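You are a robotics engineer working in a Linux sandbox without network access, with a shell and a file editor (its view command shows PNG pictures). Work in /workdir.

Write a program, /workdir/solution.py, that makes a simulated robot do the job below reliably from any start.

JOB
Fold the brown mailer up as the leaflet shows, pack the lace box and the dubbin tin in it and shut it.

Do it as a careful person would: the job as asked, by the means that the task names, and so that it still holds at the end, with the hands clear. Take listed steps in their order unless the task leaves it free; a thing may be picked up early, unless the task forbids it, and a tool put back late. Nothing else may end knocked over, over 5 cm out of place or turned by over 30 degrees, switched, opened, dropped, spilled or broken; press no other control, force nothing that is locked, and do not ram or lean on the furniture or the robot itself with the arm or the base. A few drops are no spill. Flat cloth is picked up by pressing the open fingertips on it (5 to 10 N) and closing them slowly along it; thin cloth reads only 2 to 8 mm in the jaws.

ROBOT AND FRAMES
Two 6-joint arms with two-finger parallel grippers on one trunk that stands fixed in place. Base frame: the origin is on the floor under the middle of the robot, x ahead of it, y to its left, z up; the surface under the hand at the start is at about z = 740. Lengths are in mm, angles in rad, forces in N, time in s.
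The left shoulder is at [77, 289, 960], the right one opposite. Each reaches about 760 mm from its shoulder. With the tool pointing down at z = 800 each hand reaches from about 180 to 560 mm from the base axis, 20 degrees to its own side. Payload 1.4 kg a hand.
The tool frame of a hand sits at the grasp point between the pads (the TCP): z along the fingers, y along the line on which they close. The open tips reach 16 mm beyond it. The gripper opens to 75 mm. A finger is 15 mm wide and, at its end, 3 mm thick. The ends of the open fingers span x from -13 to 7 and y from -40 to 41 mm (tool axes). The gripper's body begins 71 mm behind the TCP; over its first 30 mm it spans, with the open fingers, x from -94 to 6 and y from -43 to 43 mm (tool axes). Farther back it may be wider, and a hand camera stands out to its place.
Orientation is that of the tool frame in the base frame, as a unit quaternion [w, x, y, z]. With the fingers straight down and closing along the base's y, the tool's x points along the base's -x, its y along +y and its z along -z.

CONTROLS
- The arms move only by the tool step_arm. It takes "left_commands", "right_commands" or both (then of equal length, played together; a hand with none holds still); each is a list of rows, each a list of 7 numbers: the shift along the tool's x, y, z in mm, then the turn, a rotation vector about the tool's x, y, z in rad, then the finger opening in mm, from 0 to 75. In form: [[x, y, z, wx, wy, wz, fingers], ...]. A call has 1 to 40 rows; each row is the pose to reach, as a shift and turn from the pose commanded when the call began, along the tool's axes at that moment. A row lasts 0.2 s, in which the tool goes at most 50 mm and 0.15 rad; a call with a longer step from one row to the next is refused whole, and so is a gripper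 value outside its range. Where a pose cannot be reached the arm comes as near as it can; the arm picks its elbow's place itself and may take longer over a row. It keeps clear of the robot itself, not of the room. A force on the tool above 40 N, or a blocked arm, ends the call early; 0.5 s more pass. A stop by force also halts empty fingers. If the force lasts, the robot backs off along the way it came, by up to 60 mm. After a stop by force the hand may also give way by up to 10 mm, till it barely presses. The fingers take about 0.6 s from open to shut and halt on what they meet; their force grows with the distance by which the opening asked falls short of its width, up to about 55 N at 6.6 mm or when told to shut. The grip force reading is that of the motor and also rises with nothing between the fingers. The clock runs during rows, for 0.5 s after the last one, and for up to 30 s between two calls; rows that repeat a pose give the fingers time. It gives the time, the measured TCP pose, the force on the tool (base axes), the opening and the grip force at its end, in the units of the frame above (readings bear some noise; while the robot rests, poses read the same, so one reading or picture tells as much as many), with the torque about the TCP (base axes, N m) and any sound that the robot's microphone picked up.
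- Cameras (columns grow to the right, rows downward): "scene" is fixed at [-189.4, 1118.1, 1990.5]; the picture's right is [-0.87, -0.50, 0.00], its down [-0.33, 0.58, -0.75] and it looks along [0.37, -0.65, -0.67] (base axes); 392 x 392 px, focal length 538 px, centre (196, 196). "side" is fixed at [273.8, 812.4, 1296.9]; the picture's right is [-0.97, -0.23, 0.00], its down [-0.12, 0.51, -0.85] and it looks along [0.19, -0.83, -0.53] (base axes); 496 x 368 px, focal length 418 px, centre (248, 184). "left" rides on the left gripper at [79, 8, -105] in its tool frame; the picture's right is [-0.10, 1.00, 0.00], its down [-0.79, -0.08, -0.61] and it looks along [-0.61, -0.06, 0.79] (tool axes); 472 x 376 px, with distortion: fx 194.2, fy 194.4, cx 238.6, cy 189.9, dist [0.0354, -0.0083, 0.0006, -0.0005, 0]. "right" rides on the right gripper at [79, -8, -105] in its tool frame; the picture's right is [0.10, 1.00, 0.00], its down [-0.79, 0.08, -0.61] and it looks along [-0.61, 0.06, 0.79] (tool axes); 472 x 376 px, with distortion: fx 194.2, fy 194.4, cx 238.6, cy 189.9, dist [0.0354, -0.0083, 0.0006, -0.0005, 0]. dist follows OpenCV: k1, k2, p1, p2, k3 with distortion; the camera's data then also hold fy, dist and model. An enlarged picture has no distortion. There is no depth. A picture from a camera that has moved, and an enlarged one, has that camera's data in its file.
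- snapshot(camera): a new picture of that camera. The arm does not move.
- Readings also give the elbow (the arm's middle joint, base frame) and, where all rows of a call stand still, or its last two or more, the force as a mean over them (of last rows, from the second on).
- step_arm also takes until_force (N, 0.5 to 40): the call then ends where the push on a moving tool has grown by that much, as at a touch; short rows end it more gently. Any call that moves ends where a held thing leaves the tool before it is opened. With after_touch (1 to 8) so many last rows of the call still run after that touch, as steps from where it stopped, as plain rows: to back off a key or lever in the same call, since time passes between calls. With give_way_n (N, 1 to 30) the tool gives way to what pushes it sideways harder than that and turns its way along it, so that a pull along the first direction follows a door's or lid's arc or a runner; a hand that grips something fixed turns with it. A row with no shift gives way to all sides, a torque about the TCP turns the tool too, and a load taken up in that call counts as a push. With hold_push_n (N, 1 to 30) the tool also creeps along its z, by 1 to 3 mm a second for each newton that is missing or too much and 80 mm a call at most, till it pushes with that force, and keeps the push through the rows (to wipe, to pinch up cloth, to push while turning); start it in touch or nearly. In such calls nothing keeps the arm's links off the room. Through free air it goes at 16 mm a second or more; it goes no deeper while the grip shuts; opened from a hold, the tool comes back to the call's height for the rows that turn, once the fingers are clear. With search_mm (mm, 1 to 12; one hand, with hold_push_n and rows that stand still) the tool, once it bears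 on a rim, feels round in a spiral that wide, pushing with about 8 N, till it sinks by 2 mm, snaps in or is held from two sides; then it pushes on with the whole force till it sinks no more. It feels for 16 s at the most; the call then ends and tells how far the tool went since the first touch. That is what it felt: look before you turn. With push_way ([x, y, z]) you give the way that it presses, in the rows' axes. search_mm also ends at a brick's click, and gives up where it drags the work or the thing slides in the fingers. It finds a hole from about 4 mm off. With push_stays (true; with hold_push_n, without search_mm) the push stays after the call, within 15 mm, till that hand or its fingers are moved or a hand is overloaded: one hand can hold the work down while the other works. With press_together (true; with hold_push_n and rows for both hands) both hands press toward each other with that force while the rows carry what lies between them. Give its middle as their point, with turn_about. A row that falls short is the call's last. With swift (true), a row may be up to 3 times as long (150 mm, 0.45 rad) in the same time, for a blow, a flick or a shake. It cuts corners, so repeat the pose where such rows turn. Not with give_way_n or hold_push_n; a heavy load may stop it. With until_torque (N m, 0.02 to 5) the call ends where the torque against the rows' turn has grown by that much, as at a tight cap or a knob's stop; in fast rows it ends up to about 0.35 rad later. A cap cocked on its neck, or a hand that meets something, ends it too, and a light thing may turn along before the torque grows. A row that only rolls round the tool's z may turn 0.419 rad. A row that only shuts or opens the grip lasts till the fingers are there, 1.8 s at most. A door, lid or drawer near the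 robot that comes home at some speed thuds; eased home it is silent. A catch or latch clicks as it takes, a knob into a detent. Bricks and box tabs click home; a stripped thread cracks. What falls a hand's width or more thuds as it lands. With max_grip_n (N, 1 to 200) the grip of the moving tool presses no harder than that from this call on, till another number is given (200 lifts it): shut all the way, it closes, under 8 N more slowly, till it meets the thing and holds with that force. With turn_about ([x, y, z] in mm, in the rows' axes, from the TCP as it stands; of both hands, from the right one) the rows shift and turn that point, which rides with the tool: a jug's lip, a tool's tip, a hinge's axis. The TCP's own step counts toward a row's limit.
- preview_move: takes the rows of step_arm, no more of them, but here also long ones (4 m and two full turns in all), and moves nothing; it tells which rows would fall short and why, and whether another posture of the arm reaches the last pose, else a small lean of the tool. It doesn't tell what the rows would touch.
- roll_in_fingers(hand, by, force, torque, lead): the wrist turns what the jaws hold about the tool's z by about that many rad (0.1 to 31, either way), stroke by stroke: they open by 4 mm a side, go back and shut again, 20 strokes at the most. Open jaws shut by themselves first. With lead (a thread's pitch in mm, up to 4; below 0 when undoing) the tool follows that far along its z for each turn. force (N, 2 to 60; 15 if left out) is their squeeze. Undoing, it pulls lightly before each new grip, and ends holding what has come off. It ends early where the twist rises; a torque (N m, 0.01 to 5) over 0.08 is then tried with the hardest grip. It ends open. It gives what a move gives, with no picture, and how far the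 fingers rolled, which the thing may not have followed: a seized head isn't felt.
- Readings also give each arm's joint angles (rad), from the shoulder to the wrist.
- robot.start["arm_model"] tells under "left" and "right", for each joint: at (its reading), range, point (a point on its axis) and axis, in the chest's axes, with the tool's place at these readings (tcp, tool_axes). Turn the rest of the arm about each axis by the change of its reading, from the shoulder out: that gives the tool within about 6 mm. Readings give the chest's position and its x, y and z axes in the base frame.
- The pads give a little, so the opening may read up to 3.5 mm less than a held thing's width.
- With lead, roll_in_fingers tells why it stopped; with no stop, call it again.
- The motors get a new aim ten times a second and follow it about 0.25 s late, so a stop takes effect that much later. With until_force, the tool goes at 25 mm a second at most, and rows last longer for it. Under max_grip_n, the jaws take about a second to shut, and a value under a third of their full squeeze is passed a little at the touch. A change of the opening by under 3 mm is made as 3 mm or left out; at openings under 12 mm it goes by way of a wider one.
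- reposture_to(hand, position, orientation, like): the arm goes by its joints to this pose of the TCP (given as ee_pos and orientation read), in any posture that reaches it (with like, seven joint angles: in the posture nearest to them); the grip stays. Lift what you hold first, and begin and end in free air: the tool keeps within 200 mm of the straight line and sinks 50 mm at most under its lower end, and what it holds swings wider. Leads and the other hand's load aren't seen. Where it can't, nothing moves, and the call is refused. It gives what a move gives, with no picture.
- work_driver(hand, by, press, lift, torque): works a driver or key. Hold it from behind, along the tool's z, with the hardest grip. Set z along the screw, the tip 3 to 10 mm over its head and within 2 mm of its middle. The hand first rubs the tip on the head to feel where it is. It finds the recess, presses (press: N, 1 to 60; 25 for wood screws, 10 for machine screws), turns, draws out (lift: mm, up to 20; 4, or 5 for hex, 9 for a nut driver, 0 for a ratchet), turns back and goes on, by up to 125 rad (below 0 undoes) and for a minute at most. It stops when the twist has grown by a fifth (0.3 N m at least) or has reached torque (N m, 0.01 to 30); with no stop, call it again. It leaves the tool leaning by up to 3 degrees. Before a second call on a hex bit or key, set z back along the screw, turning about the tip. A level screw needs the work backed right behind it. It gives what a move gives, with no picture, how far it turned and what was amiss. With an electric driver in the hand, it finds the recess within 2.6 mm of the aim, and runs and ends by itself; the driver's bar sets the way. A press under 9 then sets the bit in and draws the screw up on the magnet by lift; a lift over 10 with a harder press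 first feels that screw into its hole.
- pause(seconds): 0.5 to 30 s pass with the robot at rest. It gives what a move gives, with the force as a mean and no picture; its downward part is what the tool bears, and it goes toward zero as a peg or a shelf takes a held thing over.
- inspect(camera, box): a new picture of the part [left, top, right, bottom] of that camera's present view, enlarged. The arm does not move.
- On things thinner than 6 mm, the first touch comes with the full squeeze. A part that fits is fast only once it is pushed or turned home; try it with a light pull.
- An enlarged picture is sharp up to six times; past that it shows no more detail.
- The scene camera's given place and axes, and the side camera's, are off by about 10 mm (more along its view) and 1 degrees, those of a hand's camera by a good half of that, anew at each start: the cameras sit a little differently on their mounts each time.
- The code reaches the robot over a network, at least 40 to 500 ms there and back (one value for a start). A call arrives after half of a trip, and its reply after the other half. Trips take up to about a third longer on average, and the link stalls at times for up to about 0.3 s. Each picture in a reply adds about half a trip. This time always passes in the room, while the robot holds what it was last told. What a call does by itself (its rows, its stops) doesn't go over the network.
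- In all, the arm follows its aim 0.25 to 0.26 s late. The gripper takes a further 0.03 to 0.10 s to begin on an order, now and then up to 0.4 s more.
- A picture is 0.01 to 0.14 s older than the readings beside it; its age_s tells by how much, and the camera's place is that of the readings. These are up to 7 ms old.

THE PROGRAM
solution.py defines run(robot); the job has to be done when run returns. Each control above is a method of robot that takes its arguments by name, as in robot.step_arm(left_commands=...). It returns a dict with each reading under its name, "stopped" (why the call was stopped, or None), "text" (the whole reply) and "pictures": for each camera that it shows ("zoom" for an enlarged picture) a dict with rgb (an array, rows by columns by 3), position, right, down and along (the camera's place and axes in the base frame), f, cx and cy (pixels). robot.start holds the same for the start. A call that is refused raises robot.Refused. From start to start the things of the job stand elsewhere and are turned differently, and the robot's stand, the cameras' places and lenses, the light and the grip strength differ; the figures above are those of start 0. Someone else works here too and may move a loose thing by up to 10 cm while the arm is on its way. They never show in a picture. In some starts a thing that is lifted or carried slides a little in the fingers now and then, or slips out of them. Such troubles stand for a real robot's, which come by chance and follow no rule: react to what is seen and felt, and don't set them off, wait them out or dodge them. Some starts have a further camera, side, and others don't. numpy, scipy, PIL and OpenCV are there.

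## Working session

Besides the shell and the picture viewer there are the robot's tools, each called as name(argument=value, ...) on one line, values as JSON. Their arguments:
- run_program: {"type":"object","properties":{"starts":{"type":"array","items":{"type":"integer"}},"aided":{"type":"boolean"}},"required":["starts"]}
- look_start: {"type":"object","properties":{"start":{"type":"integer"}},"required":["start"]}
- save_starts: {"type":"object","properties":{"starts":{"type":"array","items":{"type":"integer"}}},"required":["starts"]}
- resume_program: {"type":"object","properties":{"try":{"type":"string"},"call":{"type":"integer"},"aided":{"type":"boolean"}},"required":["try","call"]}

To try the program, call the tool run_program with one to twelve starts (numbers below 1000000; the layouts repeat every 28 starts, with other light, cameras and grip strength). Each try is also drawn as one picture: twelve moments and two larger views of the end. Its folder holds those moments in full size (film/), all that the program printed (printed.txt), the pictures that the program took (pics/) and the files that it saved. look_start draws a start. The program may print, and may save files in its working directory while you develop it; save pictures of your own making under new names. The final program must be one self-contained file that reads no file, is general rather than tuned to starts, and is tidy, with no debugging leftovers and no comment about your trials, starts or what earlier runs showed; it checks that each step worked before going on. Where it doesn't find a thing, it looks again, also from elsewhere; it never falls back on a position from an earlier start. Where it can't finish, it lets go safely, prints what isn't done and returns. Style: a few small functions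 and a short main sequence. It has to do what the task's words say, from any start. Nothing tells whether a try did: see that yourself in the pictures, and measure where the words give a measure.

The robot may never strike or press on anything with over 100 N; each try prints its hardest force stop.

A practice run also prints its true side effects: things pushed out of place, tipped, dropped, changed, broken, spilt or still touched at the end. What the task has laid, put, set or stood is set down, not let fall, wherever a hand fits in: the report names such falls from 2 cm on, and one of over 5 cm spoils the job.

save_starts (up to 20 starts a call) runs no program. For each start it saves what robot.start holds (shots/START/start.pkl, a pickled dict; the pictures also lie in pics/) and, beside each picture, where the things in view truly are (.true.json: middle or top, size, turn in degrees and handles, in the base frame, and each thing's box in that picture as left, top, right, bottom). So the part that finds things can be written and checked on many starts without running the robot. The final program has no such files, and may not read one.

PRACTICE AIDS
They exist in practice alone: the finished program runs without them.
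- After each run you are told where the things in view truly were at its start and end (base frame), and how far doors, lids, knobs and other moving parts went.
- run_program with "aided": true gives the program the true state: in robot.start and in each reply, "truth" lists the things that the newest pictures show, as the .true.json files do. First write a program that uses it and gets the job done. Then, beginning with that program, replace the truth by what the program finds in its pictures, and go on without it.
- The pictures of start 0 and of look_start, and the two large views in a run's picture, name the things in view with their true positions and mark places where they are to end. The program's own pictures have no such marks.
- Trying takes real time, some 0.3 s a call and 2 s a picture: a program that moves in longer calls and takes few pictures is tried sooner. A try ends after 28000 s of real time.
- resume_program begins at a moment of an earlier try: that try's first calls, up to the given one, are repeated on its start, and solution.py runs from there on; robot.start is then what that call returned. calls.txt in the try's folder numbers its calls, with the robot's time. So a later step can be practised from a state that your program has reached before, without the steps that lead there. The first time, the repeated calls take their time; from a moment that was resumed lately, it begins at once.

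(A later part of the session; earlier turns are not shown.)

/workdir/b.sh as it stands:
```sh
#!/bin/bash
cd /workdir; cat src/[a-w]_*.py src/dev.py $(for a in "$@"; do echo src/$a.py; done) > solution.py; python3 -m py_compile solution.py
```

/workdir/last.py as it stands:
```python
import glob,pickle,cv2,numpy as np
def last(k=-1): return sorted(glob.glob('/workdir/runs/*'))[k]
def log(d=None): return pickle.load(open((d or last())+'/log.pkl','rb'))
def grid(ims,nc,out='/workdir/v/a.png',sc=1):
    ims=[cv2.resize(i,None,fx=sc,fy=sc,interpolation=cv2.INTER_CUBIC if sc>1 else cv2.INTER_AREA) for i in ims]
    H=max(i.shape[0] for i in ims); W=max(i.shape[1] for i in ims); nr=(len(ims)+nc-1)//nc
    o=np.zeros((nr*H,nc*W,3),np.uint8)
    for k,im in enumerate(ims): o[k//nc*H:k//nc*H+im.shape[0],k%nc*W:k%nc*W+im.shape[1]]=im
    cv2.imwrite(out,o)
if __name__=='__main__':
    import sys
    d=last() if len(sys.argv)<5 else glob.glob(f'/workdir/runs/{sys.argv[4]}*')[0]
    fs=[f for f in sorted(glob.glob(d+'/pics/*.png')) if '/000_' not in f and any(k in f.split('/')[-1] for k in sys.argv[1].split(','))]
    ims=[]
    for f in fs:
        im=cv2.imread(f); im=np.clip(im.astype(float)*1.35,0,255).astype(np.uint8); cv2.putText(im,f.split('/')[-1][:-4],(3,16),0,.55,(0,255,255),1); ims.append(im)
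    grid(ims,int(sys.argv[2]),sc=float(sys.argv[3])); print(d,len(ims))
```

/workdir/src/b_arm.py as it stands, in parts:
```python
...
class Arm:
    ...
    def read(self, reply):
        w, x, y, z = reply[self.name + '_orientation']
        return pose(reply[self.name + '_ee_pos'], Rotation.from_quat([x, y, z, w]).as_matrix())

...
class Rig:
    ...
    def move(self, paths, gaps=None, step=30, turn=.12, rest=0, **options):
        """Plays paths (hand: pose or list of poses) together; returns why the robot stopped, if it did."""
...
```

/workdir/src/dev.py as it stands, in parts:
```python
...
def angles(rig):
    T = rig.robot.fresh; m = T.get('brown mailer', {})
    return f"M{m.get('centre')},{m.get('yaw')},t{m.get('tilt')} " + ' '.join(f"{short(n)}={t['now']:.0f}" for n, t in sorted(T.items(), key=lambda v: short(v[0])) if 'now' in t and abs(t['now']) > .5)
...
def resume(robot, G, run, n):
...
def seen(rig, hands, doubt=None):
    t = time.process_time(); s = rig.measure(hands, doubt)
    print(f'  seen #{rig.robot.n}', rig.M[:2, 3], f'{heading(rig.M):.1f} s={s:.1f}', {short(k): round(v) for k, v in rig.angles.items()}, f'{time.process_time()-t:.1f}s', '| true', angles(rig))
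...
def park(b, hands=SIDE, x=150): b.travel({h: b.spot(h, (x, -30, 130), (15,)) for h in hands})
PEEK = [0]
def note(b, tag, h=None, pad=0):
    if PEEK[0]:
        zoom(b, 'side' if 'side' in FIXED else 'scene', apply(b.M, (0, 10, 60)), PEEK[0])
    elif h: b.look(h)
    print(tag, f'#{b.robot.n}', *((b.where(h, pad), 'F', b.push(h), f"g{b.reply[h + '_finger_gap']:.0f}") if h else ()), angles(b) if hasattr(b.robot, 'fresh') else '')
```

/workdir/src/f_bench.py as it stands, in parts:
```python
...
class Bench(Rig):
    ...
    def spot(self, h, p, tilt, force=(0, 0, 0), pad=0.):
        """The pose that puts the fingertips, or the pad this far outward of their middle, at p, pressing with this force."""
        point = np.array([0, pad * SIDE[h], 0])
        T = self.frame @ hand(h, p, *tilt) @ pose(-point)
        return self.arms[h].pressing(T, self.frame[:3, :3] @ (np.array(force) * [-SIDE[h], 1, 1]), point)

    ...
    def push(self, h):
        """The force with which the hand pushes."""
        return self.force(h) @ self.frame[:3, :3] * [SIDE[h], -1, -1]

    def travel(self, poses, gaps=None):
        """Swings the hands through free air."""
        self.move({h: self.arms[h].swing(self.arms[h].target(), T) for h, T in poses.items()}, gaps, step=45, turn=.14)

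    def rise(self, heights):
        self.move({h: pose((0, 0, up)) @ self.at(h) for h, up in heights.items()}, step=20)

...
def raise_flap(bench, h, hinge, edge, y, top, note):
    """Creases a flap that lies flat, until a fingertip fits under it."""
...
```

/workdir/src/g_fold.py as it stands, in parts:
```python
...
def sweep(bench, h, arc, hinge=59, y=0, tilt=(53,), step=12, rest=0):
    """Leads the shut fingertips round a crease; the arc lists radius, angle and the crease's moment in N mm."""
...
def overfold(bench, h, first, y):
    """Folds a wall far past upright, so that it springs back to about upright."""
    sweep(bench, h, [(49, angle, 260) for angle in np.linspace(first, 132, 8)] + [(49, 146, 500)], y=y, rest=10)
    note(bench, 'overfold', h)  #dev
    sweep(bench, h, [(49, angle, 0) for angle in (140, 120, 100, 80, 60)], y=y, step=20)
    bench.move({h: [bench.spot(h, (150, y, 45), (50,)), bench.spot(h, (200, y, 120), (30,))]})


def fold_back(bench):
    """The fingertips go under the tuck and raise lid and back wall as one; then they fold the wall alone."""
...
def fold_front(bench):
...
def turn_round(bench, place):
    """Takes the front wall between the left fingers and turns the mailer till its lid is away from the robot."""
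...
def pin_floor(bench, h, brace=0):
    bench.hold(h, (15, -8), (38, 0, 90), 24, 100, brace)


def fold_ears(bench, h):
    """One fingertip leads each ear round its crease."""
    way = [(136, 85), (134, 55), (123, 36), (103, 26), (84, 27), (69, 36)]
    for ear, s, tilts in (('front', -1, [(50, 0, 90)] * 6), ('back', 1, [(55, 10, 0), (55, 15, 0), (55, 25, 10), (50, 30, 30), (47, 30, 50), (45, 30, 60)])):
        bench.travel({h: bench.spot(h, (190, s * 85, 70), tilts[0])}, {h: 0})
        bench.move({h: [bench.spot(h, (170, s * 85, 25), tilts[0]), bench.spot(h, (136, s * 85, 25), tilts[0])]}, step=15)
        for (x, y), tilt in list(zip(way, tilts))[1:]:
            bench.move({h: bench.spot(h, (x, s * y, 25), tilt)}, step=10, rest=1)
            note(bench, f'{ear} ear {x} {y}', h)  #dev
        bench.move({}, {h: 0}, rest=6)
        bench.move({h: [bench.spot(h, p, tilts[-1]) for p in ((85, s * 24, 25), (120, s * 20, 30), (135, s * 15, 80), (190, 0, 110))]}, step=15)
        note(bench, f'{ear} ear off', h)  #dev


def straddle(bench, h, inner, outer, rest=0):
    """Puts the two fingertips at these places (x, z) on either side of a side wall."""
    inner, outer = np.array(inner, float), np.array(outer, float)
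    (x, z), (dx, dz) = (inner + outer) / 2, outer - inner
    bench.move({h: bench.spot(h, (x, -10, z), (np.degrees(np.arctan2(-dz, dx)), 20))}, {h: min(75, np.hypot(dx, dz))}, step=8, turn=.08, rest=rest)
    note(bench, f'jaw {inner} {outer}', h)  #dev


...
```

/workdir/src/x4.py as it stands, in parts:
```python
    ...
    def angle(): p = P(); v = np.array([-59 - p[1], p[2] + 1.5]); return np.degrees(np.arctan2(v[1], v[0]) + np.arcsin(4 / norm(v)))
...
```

resume_program(try="038_start0", call=160, aided=true)

```text
start 0: the program ran to its end; ended at 316 s after 57 calls; force stops 1, the hardest at 40 N; side effects: mailer is still touched; mailer right side is still touched; mailer right inner is still touched; picture: runs/039_start0/film.png
truly, at the start (base frame, mm): brown mailer middle [411.0, -49.0, 741.0], turned -98.0 degrees; lace box middle [647.0, -268.0, 748.0], turned -96.0 degrees; brown mailer inside top [415.0, -50.0, 743.0], turned -98.0 degrees; dubbin tin middle [428.0, 370.0, 749.0], turned 167.0 degrees; brown mailer left front ear middle [340.0, 84.0, 741.0], turned to -0.0 degrees (shut 90.0, open 0.0); brown mailer left wall top middle [435.0, 114.0, 741.0], turned to 0.0 degrees (shut 90.0, open 0.0); brown mailer left outer wall middle [430.0, 80.0, 741.0], turned to -0.0 degrees (shut 90.0, open 0.0); brown mailer left inner wall middle [440.0, 148.0, 741.0], turned to 0.0 degrees (shut 90.0, open 0.0); brown mailer front wall middle [322.0, -36.0, 741.0], turned to 0.0 degrees (shut 90.0, open 0.0); brown mailer left back ear middle [517.0, 58.0, 741.0], turned to 0.0 degrees (shut 90.0, open 0.0); brown mailer back wall middle [501.0, -62.0, 741.0], turned to -0.0 degrees (shut 90.0, open 0.0); brown mailer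 right front ear middle [305.0, -156.0, 741.0], turned to -0.0 degrees (shut 90.0, open 0.0); brown mailer right inner wall middle [382.0, -246.0, 741.0], turned to 0.0 degrees (shut 90.0, open 0.0); brown mailer left lid wing middle [605.0, 34.0, 741.0], turned to 0.0 degrees (shut 90.0, open 0.0); brown mailer right outer wall middle [392.0, -178.0, 741.0], turned to -0.0 degrees (shut 90.0, open 0.0); brown mailer right wall top middle [387.0, -212.0, 741.0], turned to 0.0 degrees (shut 90.0, open 0.0)
truly, at the end (base frame, mm): brown mailer middle [402.0, -13.0, 741.0], turned -90.0 degrees; lace box middle [647.0, -268.0, 748.0], turned -96.0 degrees; brown mailer inside top [406.0, -13.0, 743.0], turned -90.0 degrees; dubbin tin middle [428.0, 370.0, 749.0], turned 167.0 degrees; brown mailer right wall top middle [401.0, -110.0, 808.0], turned to 13.1 degrees (shut 90.0, open 0.0); brown mailer right inner wall middle [401.0, -82.0, 796.0], turned to 106.3 degrees (shut 90.0, open 0.0); brown mailer right outer wall middle [401.0, -111.0, 773.0], turned to 90.0 degrees (shut 90.0, open 0.0); brown mailer right front ear middle [358.0, -107.0, 778.0], turned to 90.4 degrees (shut 90.0, open 0.0); brown mailer front wall middle [333.0, -12.0, 771.0], turned to 71.7 degrees (shut 90.0, open 0.0); brown mailer right back ear middle [448.0, -107.0, 780.0], turned to 90.6 degrees (shut 90.0, open 0.0); brown mailer back wall middle [473.0, -13.0, 771.0], turned to 66.4 degrees (shut 90.0, open 0.0); brown mailer left outer wall middle [402.0, 117.0, 742.0], turned to 0.1 degrees (shut 90.0, open 0.0); brown mailer left front ear middle [330.0, 108.0, 769.0], turned to -9.3 degrees (shut 90.0, open 0.0); brown mailer left back ear middle [473.0, 108.0, 769.0], turned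 to -0.4 degrees (shut 90.0, open 0.0); brown mailer right lid wing middle [509.0, -123.0, 852.0], turned to 0.1 degrees (shut 90.0, open 0.0); brown mailer left wall top middle [402.0, 152.0, 742.0], turned to -0.0 degrees (shut 90.0, open 0.0)
truly, parts that move: brown mailer left front ear turns from 90 (shut) to 0 (open) degrees: -0 at the start, -9.3 to -0 on the way, -9.3 at the end; brown mailer left wall top turns from 90 (shut) to 0 (open) degrees: 0 at the start, 0 to 0 on the way, -0 at the end; brown mailer left outer wall turns from 90 (shut) to 0 (open) degrees: -0 at the start, -0 to 0.1 on the way, 0.1 at the end; brown mailer left inner wall turns from 90 (shut) to 0 (open) degrees: 0 at the start, 0 to 0 on the way, -0 at the end; brown mailer front wall turns from 90 (shut) to 0 (open) degrees: 0 at the start, 0 to 91 on the way, 71.7 at the end; brown mailer left back ear turns from 90 (shut) to 0 (open) degrees: 0 at the start, -0.5 to 0 on the way, -0.4 at the end; brown mailer back wall turns from 90 (shut) to 0 (open) degrees: -0 at the start, -0 to 80.5 on the way, 66.4 at the end; brown mailer right front ear turns from 90 (shut) to 0 (open) degrees: -0 at the start, -9.3 to 136.7 on the way, 90.4 at the end
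-9 rbe=73 rfe=65 riw=14 rwt=1
raised #187 [213.   -5.9 101.2] F [ 0.1 -0.3  0.4] g75 M[402.0, -12.0, 741.0],-90.0,t0 bw=66 fw=72 lfe=-9 rbe=73 rfe=65 riw=14 rwt=1
swept #191 [147.1 -11.2  94.5] F [-1.9  0.2  0.7] g0 M[402.0, -12.0, 741.0],-90.0,t0 bw=66 fw=72 lfe=-9 rbe=73 rfe=72 riw=26 row=50 rwt=10
jaw [128. 108.] [178.  66.] #193 [153.3 -11.7  86.3] F [-1.1  1.3  0.4] g65 M[402.0, -12.0, 741.0],-90.0,t0 bw=66 fw=72 lfe=-9 rbe=75 rfe=78 riw=27 row=60 rwt=10
jaw [100. 110.] [150.  68.] #195 [125.3 -11.2  87.6] F [-1.2  0.3  0.2] g65 M[402.0, -12.0, 741.0],-90.0,t0 bw=66 fw=72 lfe=-9 rbe=82 rfe=84 riw=27 row=75 rwt=10
jaw [ 80. 107.] [130.  65.] #197 [105.1 -10.1  87.3] F [-0.8 -0.3 -1.3] g65 M[402.0, -12.0, 741.0],-90.0,t0 bw=66 fw=72 lfe=-9 rbe=87 rfe=88 riw=27 row=85 rwt=10
jaw [65. 97.] [115.  55.] #199 [89.1 -9.5 78.1] F [-1.  -0.4 -1.5] g65 M[402.0, -12.0, 741.0],-90.0,t0 bw=66 fw=72 lfe=-9 rbe=94 rfe=93 riw=32 row=91 rwt=13
jaw [55. 82.] [105.  40.] #201 [76.8 -9.2 65.3] F [-0.5 -0.2 -1.9] g65 M[402.0, -12.0, 741.0],-90.0,t0 bw=66 fw=72 lfe=-9 rbe=98 rfe=100 riw=45 row=93 rwt=18
jaw [50. 66.] [100.5  26. ] #203 [72.8 -9.4 49.4] F [-1.9  0.9 -3.3] g65 M[402.0, -12.0, 741.0],-90.0,t0 bw=66 fw=72 lfe=-9 rbe=99 rfe=101 riw=68 row=94 rwt=19
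jaw [50. 50.] [100.5  24. ] #205 [71.8 -7.5 39.7] F [-1.7  0.  -1.8] g57 M[402.0, -12.0, 741.0],-90.0,t0 bw=66 fw=72 lfe=-9 rbe=99 rfe=100 riw=91 row=93 rwt=18
jaw [58. 33.] [100.5  24. ] #207 [74.7 -6.3 39.3] F [ -8.6   5.  -22.4] g45 M[402.0, -12.0, 741.0],-90.0,t0 bw=66 fw=72 lfe=-9 rbe=97 rfe=98 riw=105 row=93 rwt=16
jaw [72. 22.] [100.5  21. ] #209 [78.4 -8.  37.7] F [-11.9   7.4 -33.8] g42 M[402.0, -12.0, 741.0],-90.0,t0 bw=66 fw=72 lfe=-9 rbe=95 rfe=96 riw=108 row=92 rwt=15
jaw [88. 19.] [100.  19.] #211 [79.8 -9.  36.3] F [ -4.7   7.1 -36.8] g40 M[402.0, -12.0, 741.0],-90.0,t0 bw=66 fw=72 lfe=-9 rbe=90 rfe=91 riw=111 row=90 rwt=16
pinched #213 [80.  -9.1 36.1] F [ -3.9   7.5 -35.6] g40 M[402.0, -12.0, 741.0],-90.0,t0 bw=66 fw=72 lfe=-9 rbe=90 rfe=91 riw=111 row=90 rwt=17
opened #215 [80.3 -7.7 37.1] F [ -6.1   8.4 -36.6] g40 M[402.0, -12.0, 741.0],-90.0,t0 bw=66 fw=72 lfe=-9 rbe=90 rfe=91 riw=110 row=90 rwt=17
STOP 216 stopped in row 4 (left hand): the force on the tool passed its limit at 40 N (the readings are from after the stop); the commanded pose is now the measured one
done #217 [82.6 -7.2 61.6] F [ 0.3  0.3 -2.4] g34 M[402.0, -13.0, 741.0],-90.0,t0 bw=66 fw=72 lfe=-9 rbe=90 rfe=90 riw=99 row=90 rwt=12
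```

```bash
cd /workdir && python3 last.py zoom 5 .6; head -16 runs/039*/printed.txt
```

```text
/workdir/runs/039_start0 14
down #163 [236.   -5.6  -3.1] F [-0.2  1.7 -3.7] g75 M[402.0, -13.0, 741.0],-90.0,t0 bw=66 fw=72 lfe=-9 rbe=73 rfe=65
push #165 [227.3  -4.5  -2.3] F [-15.7  -1.5  -1.2] g75 M[402.0, -13.0, 741.0],-90.0,t0 bw=66 fw=72 lfe=-9 rbe=73 rfe=65
arc11 #167 [228.   -5.3   6.7] F [-17.2  -0.    0.3] g75 M[402.0, -13.0, 741.0],-90.0,t0 bw=66 fw=72 lfe=-9 rbe=73 rfe=65 row=4
arc22 #169 [222.9  -5.6  17.5] F [-14.3   0.5  -2.5] g75 M[402.0, -12.0, 741.0],-90.0,t0 bw=66 fw=72 lfe=-9 rbe=73 rfe=65 riw=10 rwt=9
arc33 #171 [219.4  -5.   27.7] F [-16.3   0.1  -5. ] g75 M[402.0, -12.0, 741.0],-90.0,t0 bw=66 fw=72 lfe=-9 rbe=73 rfe=65 riw=15 rwt=13
off #173 [241.6  -3.3  26.1] F [ 0.4 -2.   1. ] g75 M[402.0, -12.0, 741.0],-90.0,t0 bw=66 fw=72 lfe=-9 rbe=73 rfe=65 riw=2
down #175 [237.6  -5.4  -1.8] F [-1.   0.  -6.5] g75 M[402.0, -12.0, 741.0],-90.0,t0 bw=66 fw=72 lfe=-9 rbe=73 rfe=65 riw=2
push #177 [226.2  -3.8  -1.4] F [-6.9 -2.  -2.1] g75 M[402.0, -12.0, 741.0],-90.0,t0 bw=66 fw=72 lfe=-9 rbe=73 rfe=65 riw=1
arc18 #179 [223.1  -5.2  18. ] F [-7.  -0.7  0.3] g75 M[402.0, -12.0, 741.0],-90.0,t0 bw=66 fw=72 lfe=-9 rbe=73 rfe=65 riw=9 row=1 rwt=8
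arc37 #181 [214.2  -4.4  35.8] F [-6.  -1.6 -1.4] g75 M[402.0, -12.0, 741.0],-90.0,t0 bw=66 fw=72 lfe=-9 rbe=73 rfe=65 riw=21 rwt=15
arc55 #183 [200.9  -5.   48.3] F [-6.2 -0.3 -4.5] g75 M[402.0, -12.0, 741.0],-90.0,t0 bw=66 fw=72 lfe=-9 rbe=73 rfe=65 riw=38 rwt=16
off #185 [240.6  -5.8  48.9] F [-0.7  1.9 -0.3] g75 M[402.0, -12.0, 741.0],-90.0,t0 bw=66 fw=72 lfe=-9 rbe=73 rfe=65 riw=14 rwt=1
raised #187 [213.   -5.9 101.2] F [ 0.1 -0.3  0.4] g75 M[402.0, -12.0, 741.0],-90.0,t0 bw=66 fw=72 lfe=-9 rbe=73 rfe=65 riw=14 rwt=1
swept #191 [147.1 -11.2  94.5] F [-1.9  0.2  0.7] g0 M[402.0, -12.0, 741.0],-90.0,t0 bw=66 fw=72 lfe=-9 rbe=73 rfe=72 riw=26 row=50 rwt=10
jaw [128. 108.] [178.  66.] #193 [153.3 -11.7  86.3] F [-1.1  1.3  0.4] g65 M[402.0, -12.0, 741.0],-90.0,t0 bw=66 fw=72 lfe=-9 rbe=75 rfe=78 riw=27 row=60 rwt=10
jaw [100. 110.] [150.  68.] #195 [125.3 -11.2  87.6] F [-1.2  0.3  0.2] g65 M[402.0, -12.0, 741.0],-90.0,t0 bw=66 fw=72 lfe=-9 rbe=82 rfe=84 riw=27 row=75 rwt=10
```

View /workdir/v/a.png

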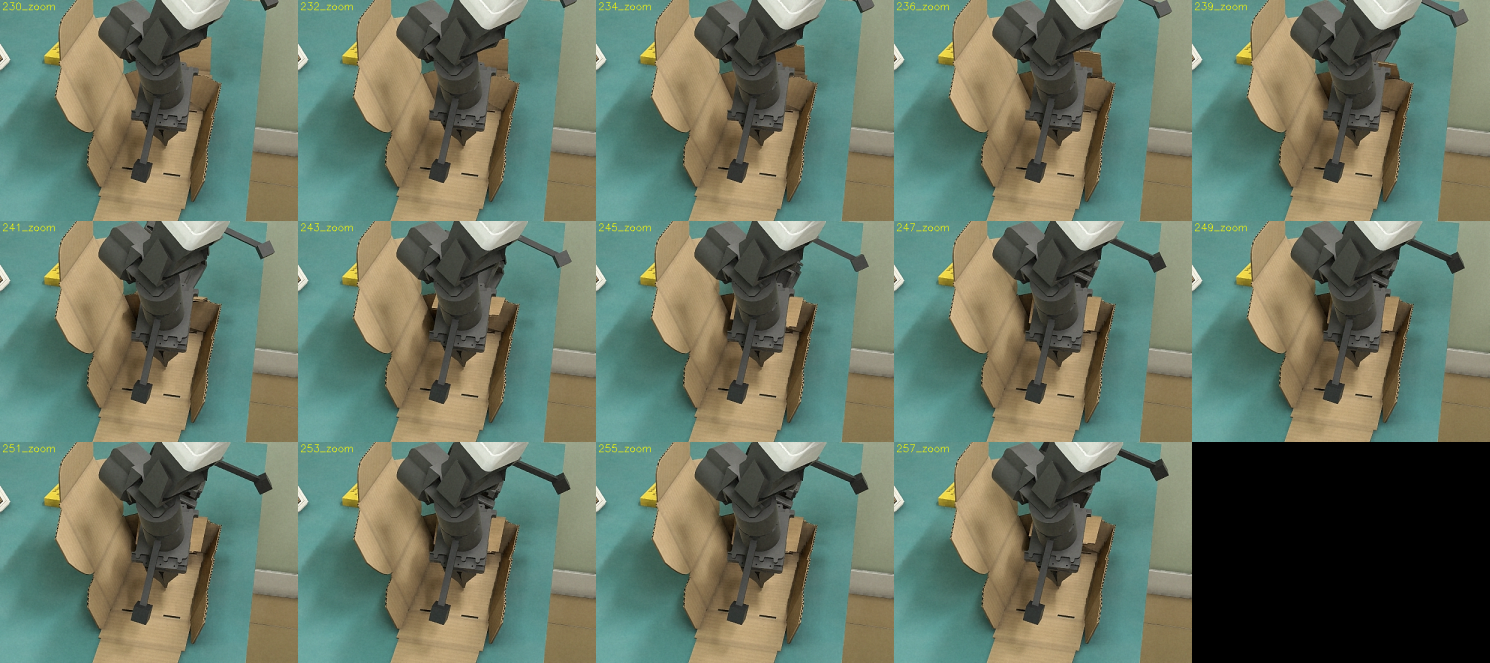

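```bash
cd /workdir
python3 - <<'E'
s=open('src/g_fold.py').read()
a=s.index("def straddle"); 
s=s[:a]+'''def straddle(bench, h, inner, lean, gap, force=(0, 0)):
    """Puts the inner fingertip at this place (x, z) by a side wall."""
    bench.move({h: bench.spot(h, (inner[0], -10, inner[1]), (lean, 20), (force[0], 0, force[1]), -gap / 2)}, {h: gap}, step=8, turn=.08)
    note(bench, f'jaw {inner} {lean} {gap}', h, -gap / 2)  #dev


def roll_side(bench, h):
    """Raises the outer wall and rolls the inner wall over the ears until its tabs click."""
    bench.travel({h: bench.spot(h, (245, -10, 45), (50, 20))}, {h: 0})
    bench.move({h: bench.spot(h, (240, -10, 4), (50, 20))}, step=12)
    sweep(bench, h, [(108, angle, 100) for angle in (3, 12, 25, 40, 55)] + [(96, 68, 100), (86, 80, 100), (85, 92, 200)], 98.3, -10, (50, 20))
    note(bench, 'swept', h)  #dev
    for inner, lean, gap, force in (((86, 82), 45, 0, (-4, -2)), ((79, 76), 45, 0, (-3, -3)), ((75, 66), 40, 0, (-2, -4)), ((70, 62), 40, 0, (-2, -4)),
                         ((50, 60), 40, 65, (-1, -2)), ((50, 48), 27, 57, (0, -2)), ((58, 33), 12, 43, (1, -1)), ((72, 22), 2, 28, (0, 0)), ((88, 19), 0, 12, (0, 0))):
        straddle(bench, h, inner, lean, gap, force)
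        if abs(bench.push(h)[2]) > 18: break  #dev
    bench.move({}, {h: 4}, rest=5)
    note(bench, 'pinched', h)  #dev
    bench.move({}, {h: 35}, rest=3)
    note(bench, 'opened', h)  #dev
    bench.rise({h: 80})


'''
open('src/g_fold.py','w').write(s)
E
cat > src/x13.py <<'E'
def main(robot, G):
    b, M = resume(robot, G, '039', 186); PEEK[0] = 0
    roll_side(b, R); note(b, 'done', R)
E
./b.sh x13
```

```text
(no output)
```

resume_program(try="039_start0", call=186, aided=true)

```text
start 0: the program ran to its end; ended at 310 s after 20 calls; force stops 0; side effects: mailer is still touched; picture: runs/040_start0/film.png
truly, at the start (base frame, mm): brown mailer middle [411.0, -49.0, 741.0], turned -98.0 degrees; lace box middle [647.0, -268.0, 748.0], turned -96.0 degrees; brown mailer inside top [415.0, -50.0, 743.0], turned -98.0 degrees; dubbin tin middle [428.0, 370.0, 749.0], turned 167.0 degrees; brown mailer left front ear middle [340.0, 84.0, 741.0], turned to -0.0 degrees (shut 90.0, open 0.0); brown mailer left wall top middle [435.0, 114.0, 741.0], turned to 0.0 degrees (shut 90.0, open 0.0); brown mailer left outer wall middle [430.0, 80.0, 741.0], turned to -0.0 degrees (shut 90.0, open 0.0); brown mailer left inner wall middle [440.0, 148.0, 741.0], turned to 0.0 degrees (shut 90.0, open 0.0); brown mailer front wall middle [322.0, -36.0, 741.0], turned to 0.0 degrees (shut 90.0, open 0.0); brown mailer left back ear middle [517.0, 58.0, 741.0], turned to 0.0 degrees (shut 90.0, open 0.0); brown mailer back wall middle [501.0, -62.0, 741.0], turned to -0.0 degrees (shut 90.0, open 0.0); brown mailer right front ear middle [305.0, -156.0, 741.0], turned to -0.0 degrees (shut 90.0, open 0.0); brown mailer right inner wall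 middle [382.0, -246.0, 741.0], turned to 0.0 degrees (shut 90.0, open 0.0); brown mailer left lid wing middle [605.0, 34.0, 741.0], turned to 0.0 degrees (shut 90.0, open 0.0); brown mailer right outer wall middle [392.0, -178.0, 741.0], turned to -0.0 degrees (shut 90.0, open 0.0); brown mailer right wall top middle [387.0, -212.0, 741.0], turned to 0.0 degrees (shut 90.0, open 0.0)
truly, at the end (base frame, mm): brown mailer middle [402.0, -12.0, 741.0], turned -90.0 degrees; lace box middle [647.0, -268.0, 748.0], turned -96.0 degrees; brown mailer inside top [406.0, -12.0, 743.0], turned -90.0 degrees; dubbin tin middle [428.0, 370.0, 749.0], turned 167.0 degrees; brown mailer front wall middle [332.0, -12.0, 771.0], turned to 69.0 degrees (shut 90.0, open 0.0); brown mailer back wall middle [475.0, -12.0, 770.0], turned to 64.4 degrees (shut 90.0, open 0.0); brown mailer right inner wall middle [402.0, -136.0, 828.0], turned to 37.3 degrees (shut 90.0, open 0.0); brown mailer left outer wall middle [402.0, 118.0, 742.0], turned to 0.0 degrees (shut 90.0, open 0.0); brown mailer left front ear middle [329.0, 109.0, 768.0], turned to -9.3 degrees (shut 90.0, open 0.0); brown mailer left back ear middle [475.0, 109.0, 769.0], turned to -0.4 degrees (shut 90.0, open 0.0); brown mailer right front ear middle [356.0, -113.0, 779.0], turned to 75.3 degrees (shut 90.0, open 0.0); brown mailer left wall top middle [402.0, 153.0, 742.0], turned to -0.0 degrees (shut 90.0, open 0.0); brown mailer right outer wall middle [402.0, -128.0, 768.0], turned to 55.4 degrees (shut 90.0, open 0.0); brown mailer right back ear middle [451.0, -115.0, 780.0], turned to 72.8 degrees (shut 90.0, open 0.0); brown mailer right lid wing middle [513.0, -123.0, 850.0], turned to 0.1 degrees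 (shut 90.0, open 0.0); brown mailer lid middle [514.0, -12.0, 850.0], turned to -0.5 degrees (shut 90.0, open 0.0)
truly, parts that move: brown mailer left front ear turns from 90 (shut) to 0 (open) degrees: -0 at the start, -9.3 to -0 on the way, -9.3 at the end; brown mailer left wall top turns from 90 (shut) to 0 (open) degrees: 0 at the start, 0 to 0 on the way, -0 at the end; brown mailer left outer wall turns from 90 (shut) to 0 (open) degrees: -0 at the start, -0 to 0.1 on the way, 0 at the end; brown mailer left inner wall turns from 90 (shut) to 0 (open) degrees: 0 at the start, 0 to 0 on the way, 0 at the end; brown mailer front wall turns from 90 (shut) to 0 (open) degrees: 0 at the start, 0 to 72.1 on the way, 69 at the end; brown mailer left back ear turns from 90 (shut) to 0 (open) degrees: 0 at the start, -0.5 to 0 on the way, -0.4 at the end; brown mailer back wall turns from 90 (shut) to 0 (open) degrees: -0 at the start, -0 to 66.2 on the way, 64.4 at the end; brown mailer right front ear turns from 90 (shut) to 0 (open) degrees: -0 at the start, -0 to 115.1 on the way, 75.3 at the end
swept #190 [ 97.6 -10.5  85.8] F [-1.5 -1.1 -0.7] g0 M[402.0, -12.0, 741.0],-90.0,t0 bw=66 fw=72 lfe=-9 rbe=86 rfe=87 riw=23 row=83 rwt=9
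jaw (86, 82) 45 0 #192 [ 82.6 -11.3  83.7] F [-2.3  0.3 -0.2] g0 M[402.0, -12.0, 741.0],-90.0,t0 bw=66 fw=72 lfe=-9 rbe=97 rfe=100 riw=24 row=93 rwt=10
jaw (79, 76) 45 0 #194 [ 74.6 -11.9  79.9] F [-2.4  1.7 -3.6] g0 M[402.0, -12.0, 741.0],-90.0,t0 bw=66 fw=72 lfe=-9 rbe=104 rfe=108 riw=31 row=96 rwt=15
jaw (75, 66) 40 0 #196 [ 68.4 -10.5  72.3] F [-1.4  1.  -4.5] g0 M[402.0, -12.0, 741.0],-90.0,t0 bw=66 fw=71 lfe=-9 rbe=109 rfe=111 riw=37 row=97 rwt=35
jaw (70, 62) 40 0 #198 [ 64.3 -10.6  67.2] F [-1.7  1.2 -4.5] g0 M[402.0, -12.0, 741.0],-90.0,t0 bw=66 fw=70 lfe=-9 rbe=114 rfe=115 riw=38 row=98 rwt=47
jaw (50, 60) 40 65 #200 [ 21.9 -12.5 113. ] F [ -8.2   5.9 -30.3] g64 M[402.0, -12.0, 741.0],-90.0,t0 bw=66 fw=70 lfe=-9 rbe=112 rfe=114 riw=65 row=98 rwt=36
pinched #202 [55.  -5.5 62.7] F [ -0.5   1.3 -11.6] g3 M[402.0, -12.0, 741.0],-90.0,t0 bw=66 fw=69 lfe=-9 rbe=112 rfe=114 riw=65 row=98 rwt=36
opened #204 [46.7 -5.8 74.8] F [ -0.2   2.5 -17.8] g34 M[402.0, -12.0, 741.0],-90.0,t0 bw=66 fw=69 lfe=-9 rbe=112 rfe=113 riw=68 row=98 rwt=35
done #206 [ 47.7  -5.4 152.3] F [ 0.3 -1.5  0.7] g35 M[402.0, -12.0, 741.0],-90.0,t0 bw=64 fw=69 lfe=-9 rbe=73 rfe=75 riw=37 row=55
```

```bash
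cd /workdir
python3 - <<'E'
s=open('src/g_fold.py').read()
s=s.replace("""[(49, 146, 500)], y=y, rest=10)""","""[(49, 146, 500), (49, 162, 900)], y=y, rest=20)""")
s=s.replace("for angle in (140, 120, 100, 80, 60)]","for angle in (150, 125, 100, 80, 65)]")
s=s.replace("(136, 85), (134, 55)","(134, 92), (134, 55)").replace("s * 85","s * 92").replace("(136, s * 92, 25)","(134, s * 92, 25)")
s=s.replace("(38, 0, 90), 24, 100, brace)","(38, 0, 90), 20, 100, brace)")
a=s.index("    sweep(bench, h, [(108, angle"); b=s.index("        straddle(bench, h, inner, lean")
s=s[:a]+'''    sweep(bench, h, [(108, angle, 100) for angle in (3, 12, 25, 40, 55)], 98.3, -10, (50, 20))
    bench.move({}, {h: 40}, rest=2)
    note(bench, 'swept', h)  #dev
    for inner, lean, gap, force in (((122, 88), 42, 40, (-1, 0)), ((100, 85), 40, 40, (-2, 0)), ((87, 82), 40, 40, (-3, -1)), ((79, 76), 40, 40, (-3, -3)),
                                    ((72, 65), 40, 40, (-1, -4)), ((70, 54), 35, 37, (0, -4)), ((74, 44), 28, 30, (0, -3)), ((80, 36), 15, 21, (0, -2)), ((88, 28), 0, 12, (0, 0))):
'''+s[b:]
s=s.replace("""        for (x, y), tilt in list(zip(way, tilts))[1:]:
            bench.move({h: bench.spot(h, (x, s * y, 25), tilt)}, step=10, rest=1)
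            note(bench, f'{ear} ear {x} {y}', h)  #dev
        bench.move({}, {h: 0}, rest=6)
""","""        bench.move({h: [bench.spot(h, (x, s * y, 25), tilt) for (x, y), tilt in zip(way, tilts)]}, step=12, rest=10)
        note(bench, f'{ear} ear', h)  #dev
""")
s=s.replace("def fold_ears","""def unpin_floor(bench, h):
    bench.move({h: [bench.spot(h, p, (38, 0, 90)) for p in ((15, -8, 3), (25, -8, 40), (40, -8, 100), (150, -8, 130))]})


def fold_ears""")
open('src/g_fold.py','w').write(s)
E
cat > src/x12.py <<'E'
def main(robot, G):
    b, M = resume(robot, G, '031', 86); b.angles = {'front': 24, 'tuck': 25}; PEEK[0] = 0
    fold_back(b); note(b, 'back done', R)
    fold_front(b); note(b, 'front done', R)
    b.angles.update(front=88, back=88, lid=-5); seen(b, (L, R), {'back': 6, 'lid': 6, 'front': 6})
    turn_round(b, (400, 0))
    park(b, x=200); seen(b, (L, R), {'back': 6, 'lid': 4, 'front': 6})
    pin_floor(b, L); note(b, 'pinned', L)
    fold_ears(b, R)
    raise_flap(b, R, 165, 229, -5, 55, lambda t: 0)
    note(b, 'raised', R)
    roll_side(b, R); note(b, 'done', R)
E
./b.sh x12
```

```text
(no output)
```

resume_program(try="031_start0", call=86, aided=true)

```text
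start 0: the program ran to its end; ended at 308 s after 95 calls; force stops 1, the hardest at 51 N; side effects: mailer is still touched; mailer front is still touched; mailer flap is still touched; picture: runs/041_start0/film.png
truly, at the start (base frame, mm): brown mailer middle [411.0, -49.0, 741.0], turned -98.0 degrees; lace box middle [647.0, -268.0, 748.0], turned -96.0 degrees; brown mailer inside top [415.0, -50.0, 743.0], turned -98.0 degrees; dubbin tin middle [428.0, 370.0, 749.0], turned 167.0 degrees; brown mailer left front ear middle [340.0, 84.0, 741.0], turned to -0.0 degrees (shut 90.0, open 0.0); brown mailer left wall top middle [435.0, 114.0, 741.0], turned to 0.0 degrees (shut 90.0, open 0.0); brown mailer left outer wall middle [430.0, 80.0, 741.0], turned to -0.0 degrees (shut 90.0, open 0.0); brown mailer left inner wall middle [440.0, 148.0, 741.0], turned to 0.0 degrees (shut 90.0, open 0.0); brown mailer front wall middle [322.0, -36.0, 741.0], turned to 0.0 degrees (shut 90.0, open 0.0); brown mailer left back ear middle [517.0, 58.0, 741.0], turned to 0.0 degrees (shut 90.0, open 0.0); brown mailer back wall middle [501.0, -62.0, 741.0], turned to -0.0 degrees (shut 90.0, open 0.0); brown mailer right front ear middle [305.0, -156.0, 741.0], turned to -0.0 degrees (shut 90.0, open 0.0); brown mailer right inner wall middle [382.0, -246.0, 741.0], turned to 0.0 degrees (shut 90.0, open 0.0); brown mailer left lid wing middle [605.0, 34.0, 741.0], turned to 0.0 degrees (shut 90.0, open 0.0); brown mailer right outer wall middle [392.0, -178.0, 741.0], turned to -0.0 degrees (shut 90.0, open 0.0); brown mailer right wall top middle [387.0, -212.0, 741.0], turned to 0.0 degrees (shut 90.0, open 0.0)
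truly, at the end (base frame, mm): brown mailer middle [434.0, -11.0, 742.0], turned -80.0 degrees; lace box middle [647.0, -268.0, 748.0], turned -96.0 degrees; brown mailer inside top [438.0, -11.0, 743.0], turned -80.0 degrees; dubbin tin middle [428.0, 370.0, 749.0], turned 167.0 degrees; brown mailer front wall middle [383.0, -20.0, 772.0], turned to 104.1 degrees (shut 90.0, open 0.0); brown mailer back wall middle [499.0, 0.0, 772.0], turned to 75.9 degrees (shut 90.0, open 0.0); brown mailer right front ear middle [375.0, -123.0, 777.0], turned to -78.6 degrees (shut 90.0, open 0.0); brown mailer left front ear middle [347.0, 90.0, 775.0], turned to -41.0 degrees (shut 90.0, open 0.0); brown mailer left outer wall middle [412.0, 117.0, 742.0], turned to 0.2 degrees (shut 90.0, open 0.0); brown mailer left back ear middle [488.0, 119.0, 768.0], turned to -21.6 degrees (shut 90.0, open 0.0); brown mailer left wall top middle [406.0, 151.0, 742.0], turned to -0.1 degrees (shut 90.0, open 0.0); brown mailer lid middle [522.0, 4.0, 858.0], turned to -1.4 degrees (shut 90.0, open 0.0); brown mailer right lid wing middle [541.0, -105.0, 859.0], turned to 0.1 degrees (shut 90.0, open 0.0); brown mailer right outer wall middle [456.0, -140.0, 742.0], turned to 0.5 degrees (shut 90.0, open 0.0); brown mailer right wall top middle [462.0, -174.0, 742.0], turned to -0.1 degrees (shut 90.0, open 0.0); brown mailer left lid wing middle [503.0, 113.0, 859.0], turned to 0.1 degrees (shut 90.0, open 0.0)
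truly, parts that move: brown mailer left front ear turns from 90 (shut) to 0 (open) degrees: -0 at the start, -76.2 to -0 on the way, -41 at the end; brown mailer left wall top turns from 90 (shut) to 0 (open) degrees: 0 at the start, -0.1 to 0 on the way, -0.1 at the end; brown mailer left outer wall turns from 90 (shut) to 0 (open) degrees: -0 at the start, -0 to 0.3 on the way, 0.2 at the end; brown mailer left inner wall turns from 90 (shut) to 0 (open) degrees: 0 at the start, -0.1 to 0 on the way, -0.1 at the end; brown mailer front wall turns from 90 (shut) to 0 (open) degrees: 0 at the start, 0 to 160.5 on the way, 104.1 at the end; brown mailer left back ear turns from 90 (shut) to 0 (open) degrees: 0 at the start, -65.7 to 0.2 on the way, -21.6 at the end; brown mailer back wall turns from 90 (shut) to 0 (open) degrees: -0 at the start, -0 to 157.3 on the way, 75.9 at the end; brown mailer right front ear turns from 90 (shut) to 0 (open) degrees: -0 at the start, -140 to -0 on the way, -78.6 at the end
  2.3] F [ -4.6   1.1 -25.4] g0 M[410.0, -24.0, 741.0],-92.0,t0 bw=77 fw=90 l=-3 lbe=-24 lfe=-41 rfe=-41 row=1
front ear #133 [ 73.5 -46.9  20.5] F [-3.   0.8  0.3] g0 M[430.0, -16.0, 741.0],-82.0,t0 bw=76 fw=106 l=-2 lbe=-22 lfe=-41 rfe=-140
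front ear off #135 [191.3  -1.  108.8] F [ 0.1  1.5 -0.1] g0 M[430.0, -16.0, 741.0],-82.0,t0 bw=76 fw=92 l=-2 lbe=-22 lfe=-41 rfe=-78
back ear #139 [83.3 43.4 21.6] F [-9.2 -0.1 -2.7] g0 M[430.0, -16.0, 741.0],-82.0,t0 bw=76 fw=100 lbe=-22 lfe=-41 rbe=-22 rfe=-79
back ear off #141 [189.9   1.2 107.7] F [ 0.9 -0.8  0.4] g0 M[430.0, -16.0, 741.0],-82.0,t0 bw=76 fw=90 l=-2 lbe=-22 lfe=-41 rfe=-78
raised #156 [213.2  -6.8 101.3] F [1.4 1.4 0.1] g75 M[430.0, -17.0, 741.0],-81.0,t0 bw=76 fw=90 l=-2 lbe=-22 lfe=-41 rfe=-78
swept #161 [163.   -9.4  85.3] F [ 0.6 -0.6  0.7] g40 M[430.0, -17.0, 741.0],-81.0,t0 bw=76 fw=90 l=-2 lbe=-22 lfe=-41 rfe=-78
jaw (122, 88) 42 40 #163 [120.5 -10.4  87.6] F [-0.6  0.   0.4] g40 M[430.0, -17.0, 741.0],-81.0,t0 bw=76 fw=90 l=-2 lbe=-22 lfe=-41 rbe=-22 rfe=-78
jaw (100, 85) 40 40 #165 [ 97.4 -11.6  87.3] F [-0.5  0.1  0.3] g40 M[430.0, -17.0, 741.0],-81.0,t0 bw=76 fw=90 l=-2 lbe=-22 lfe=-41 rbe=-22 rfe=-78
jaw (87, 82) 40 40 #167 [ 84.3 -11.5  84.9] F [-0.1 -0.4 -1.6] g40 M[430.0, -17.0, 741.0],-81.0,t0 bw=76 fw=90 l=-2 lbe=-22 lfe=-41 rbe=-22 rfe=-78
jaw (79, 76) 40 40 #169 [ 78.6 -14.   74.4] F [-0.8  0.6 -1.5] g40 M[430.0, -17.0, 741.0],-81.0,t0 bw=76 fw=90 l=-2 lbe=-22 lfe=-41 rbe=-22 rfe=-78
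jaw (72, 65) 40 40 #171 [ 76.3 -12.   61.3] F [-3.3  1.3 -4. ] g40 M[430.0, -17.0, 741.0],-81.0,t0 bw=76 fw=91 l=-2 lbe=-22 lfe=-41 rbe=-22 rfe=-85
jaw (70, 54) 35 37 #173 [73.9 -0.9 58. ] F [-11.    1.7 -13.6] g36 M[430.0, -17.0, 741.0],-81.0,t0 bw=76 fw=106 l=-2 lbe=-22 lfe=-41 rbe=-22 rfe=-108
jaw (74, 44) 28 30 #175 [76.1 -2.1 55.3] F [-18.7   6.5 -27.7] g31 M[430.0, -17.0, 741.0],-81.0,t0 bw=76 fw=106 l=-2 lbe=-22 lfe=-41 rbe=-22 rfe=-117
STOP 176 stopped in row 1 (right hand): the force on the tool passed its limit at 51 N (the readings are from after the stop); the commanded pose is now the measured one
pinched #177 [89.5 -6.  45.8] F [-0.3  1.5 -0.6] g29 M[434.0, -11.0, 742.0],-80.0,t0 bw=76 fw=105 l=-1 lbe=-22 lfe=-41 rbe=-22 rfe=-90
opened #179 [89.3 -6.5 44.1] F [-0.6  1.2  0.3] g35 M[434.0, -11.0, 742.0],-80.0,t0 bw=76 fw=105 l=-1 lbe=-22 lfe=-41 rbe=-22 rfe=-81
done #181 [ 88.8  -5.8 120.4] F [-0.6  0.1  1.1] g35 M[434.0, -11.0, 742.0],-80.0,t0 bw=76 fw=104 l=-1 lbe=-22 lfe=-41 rfe=-79
```

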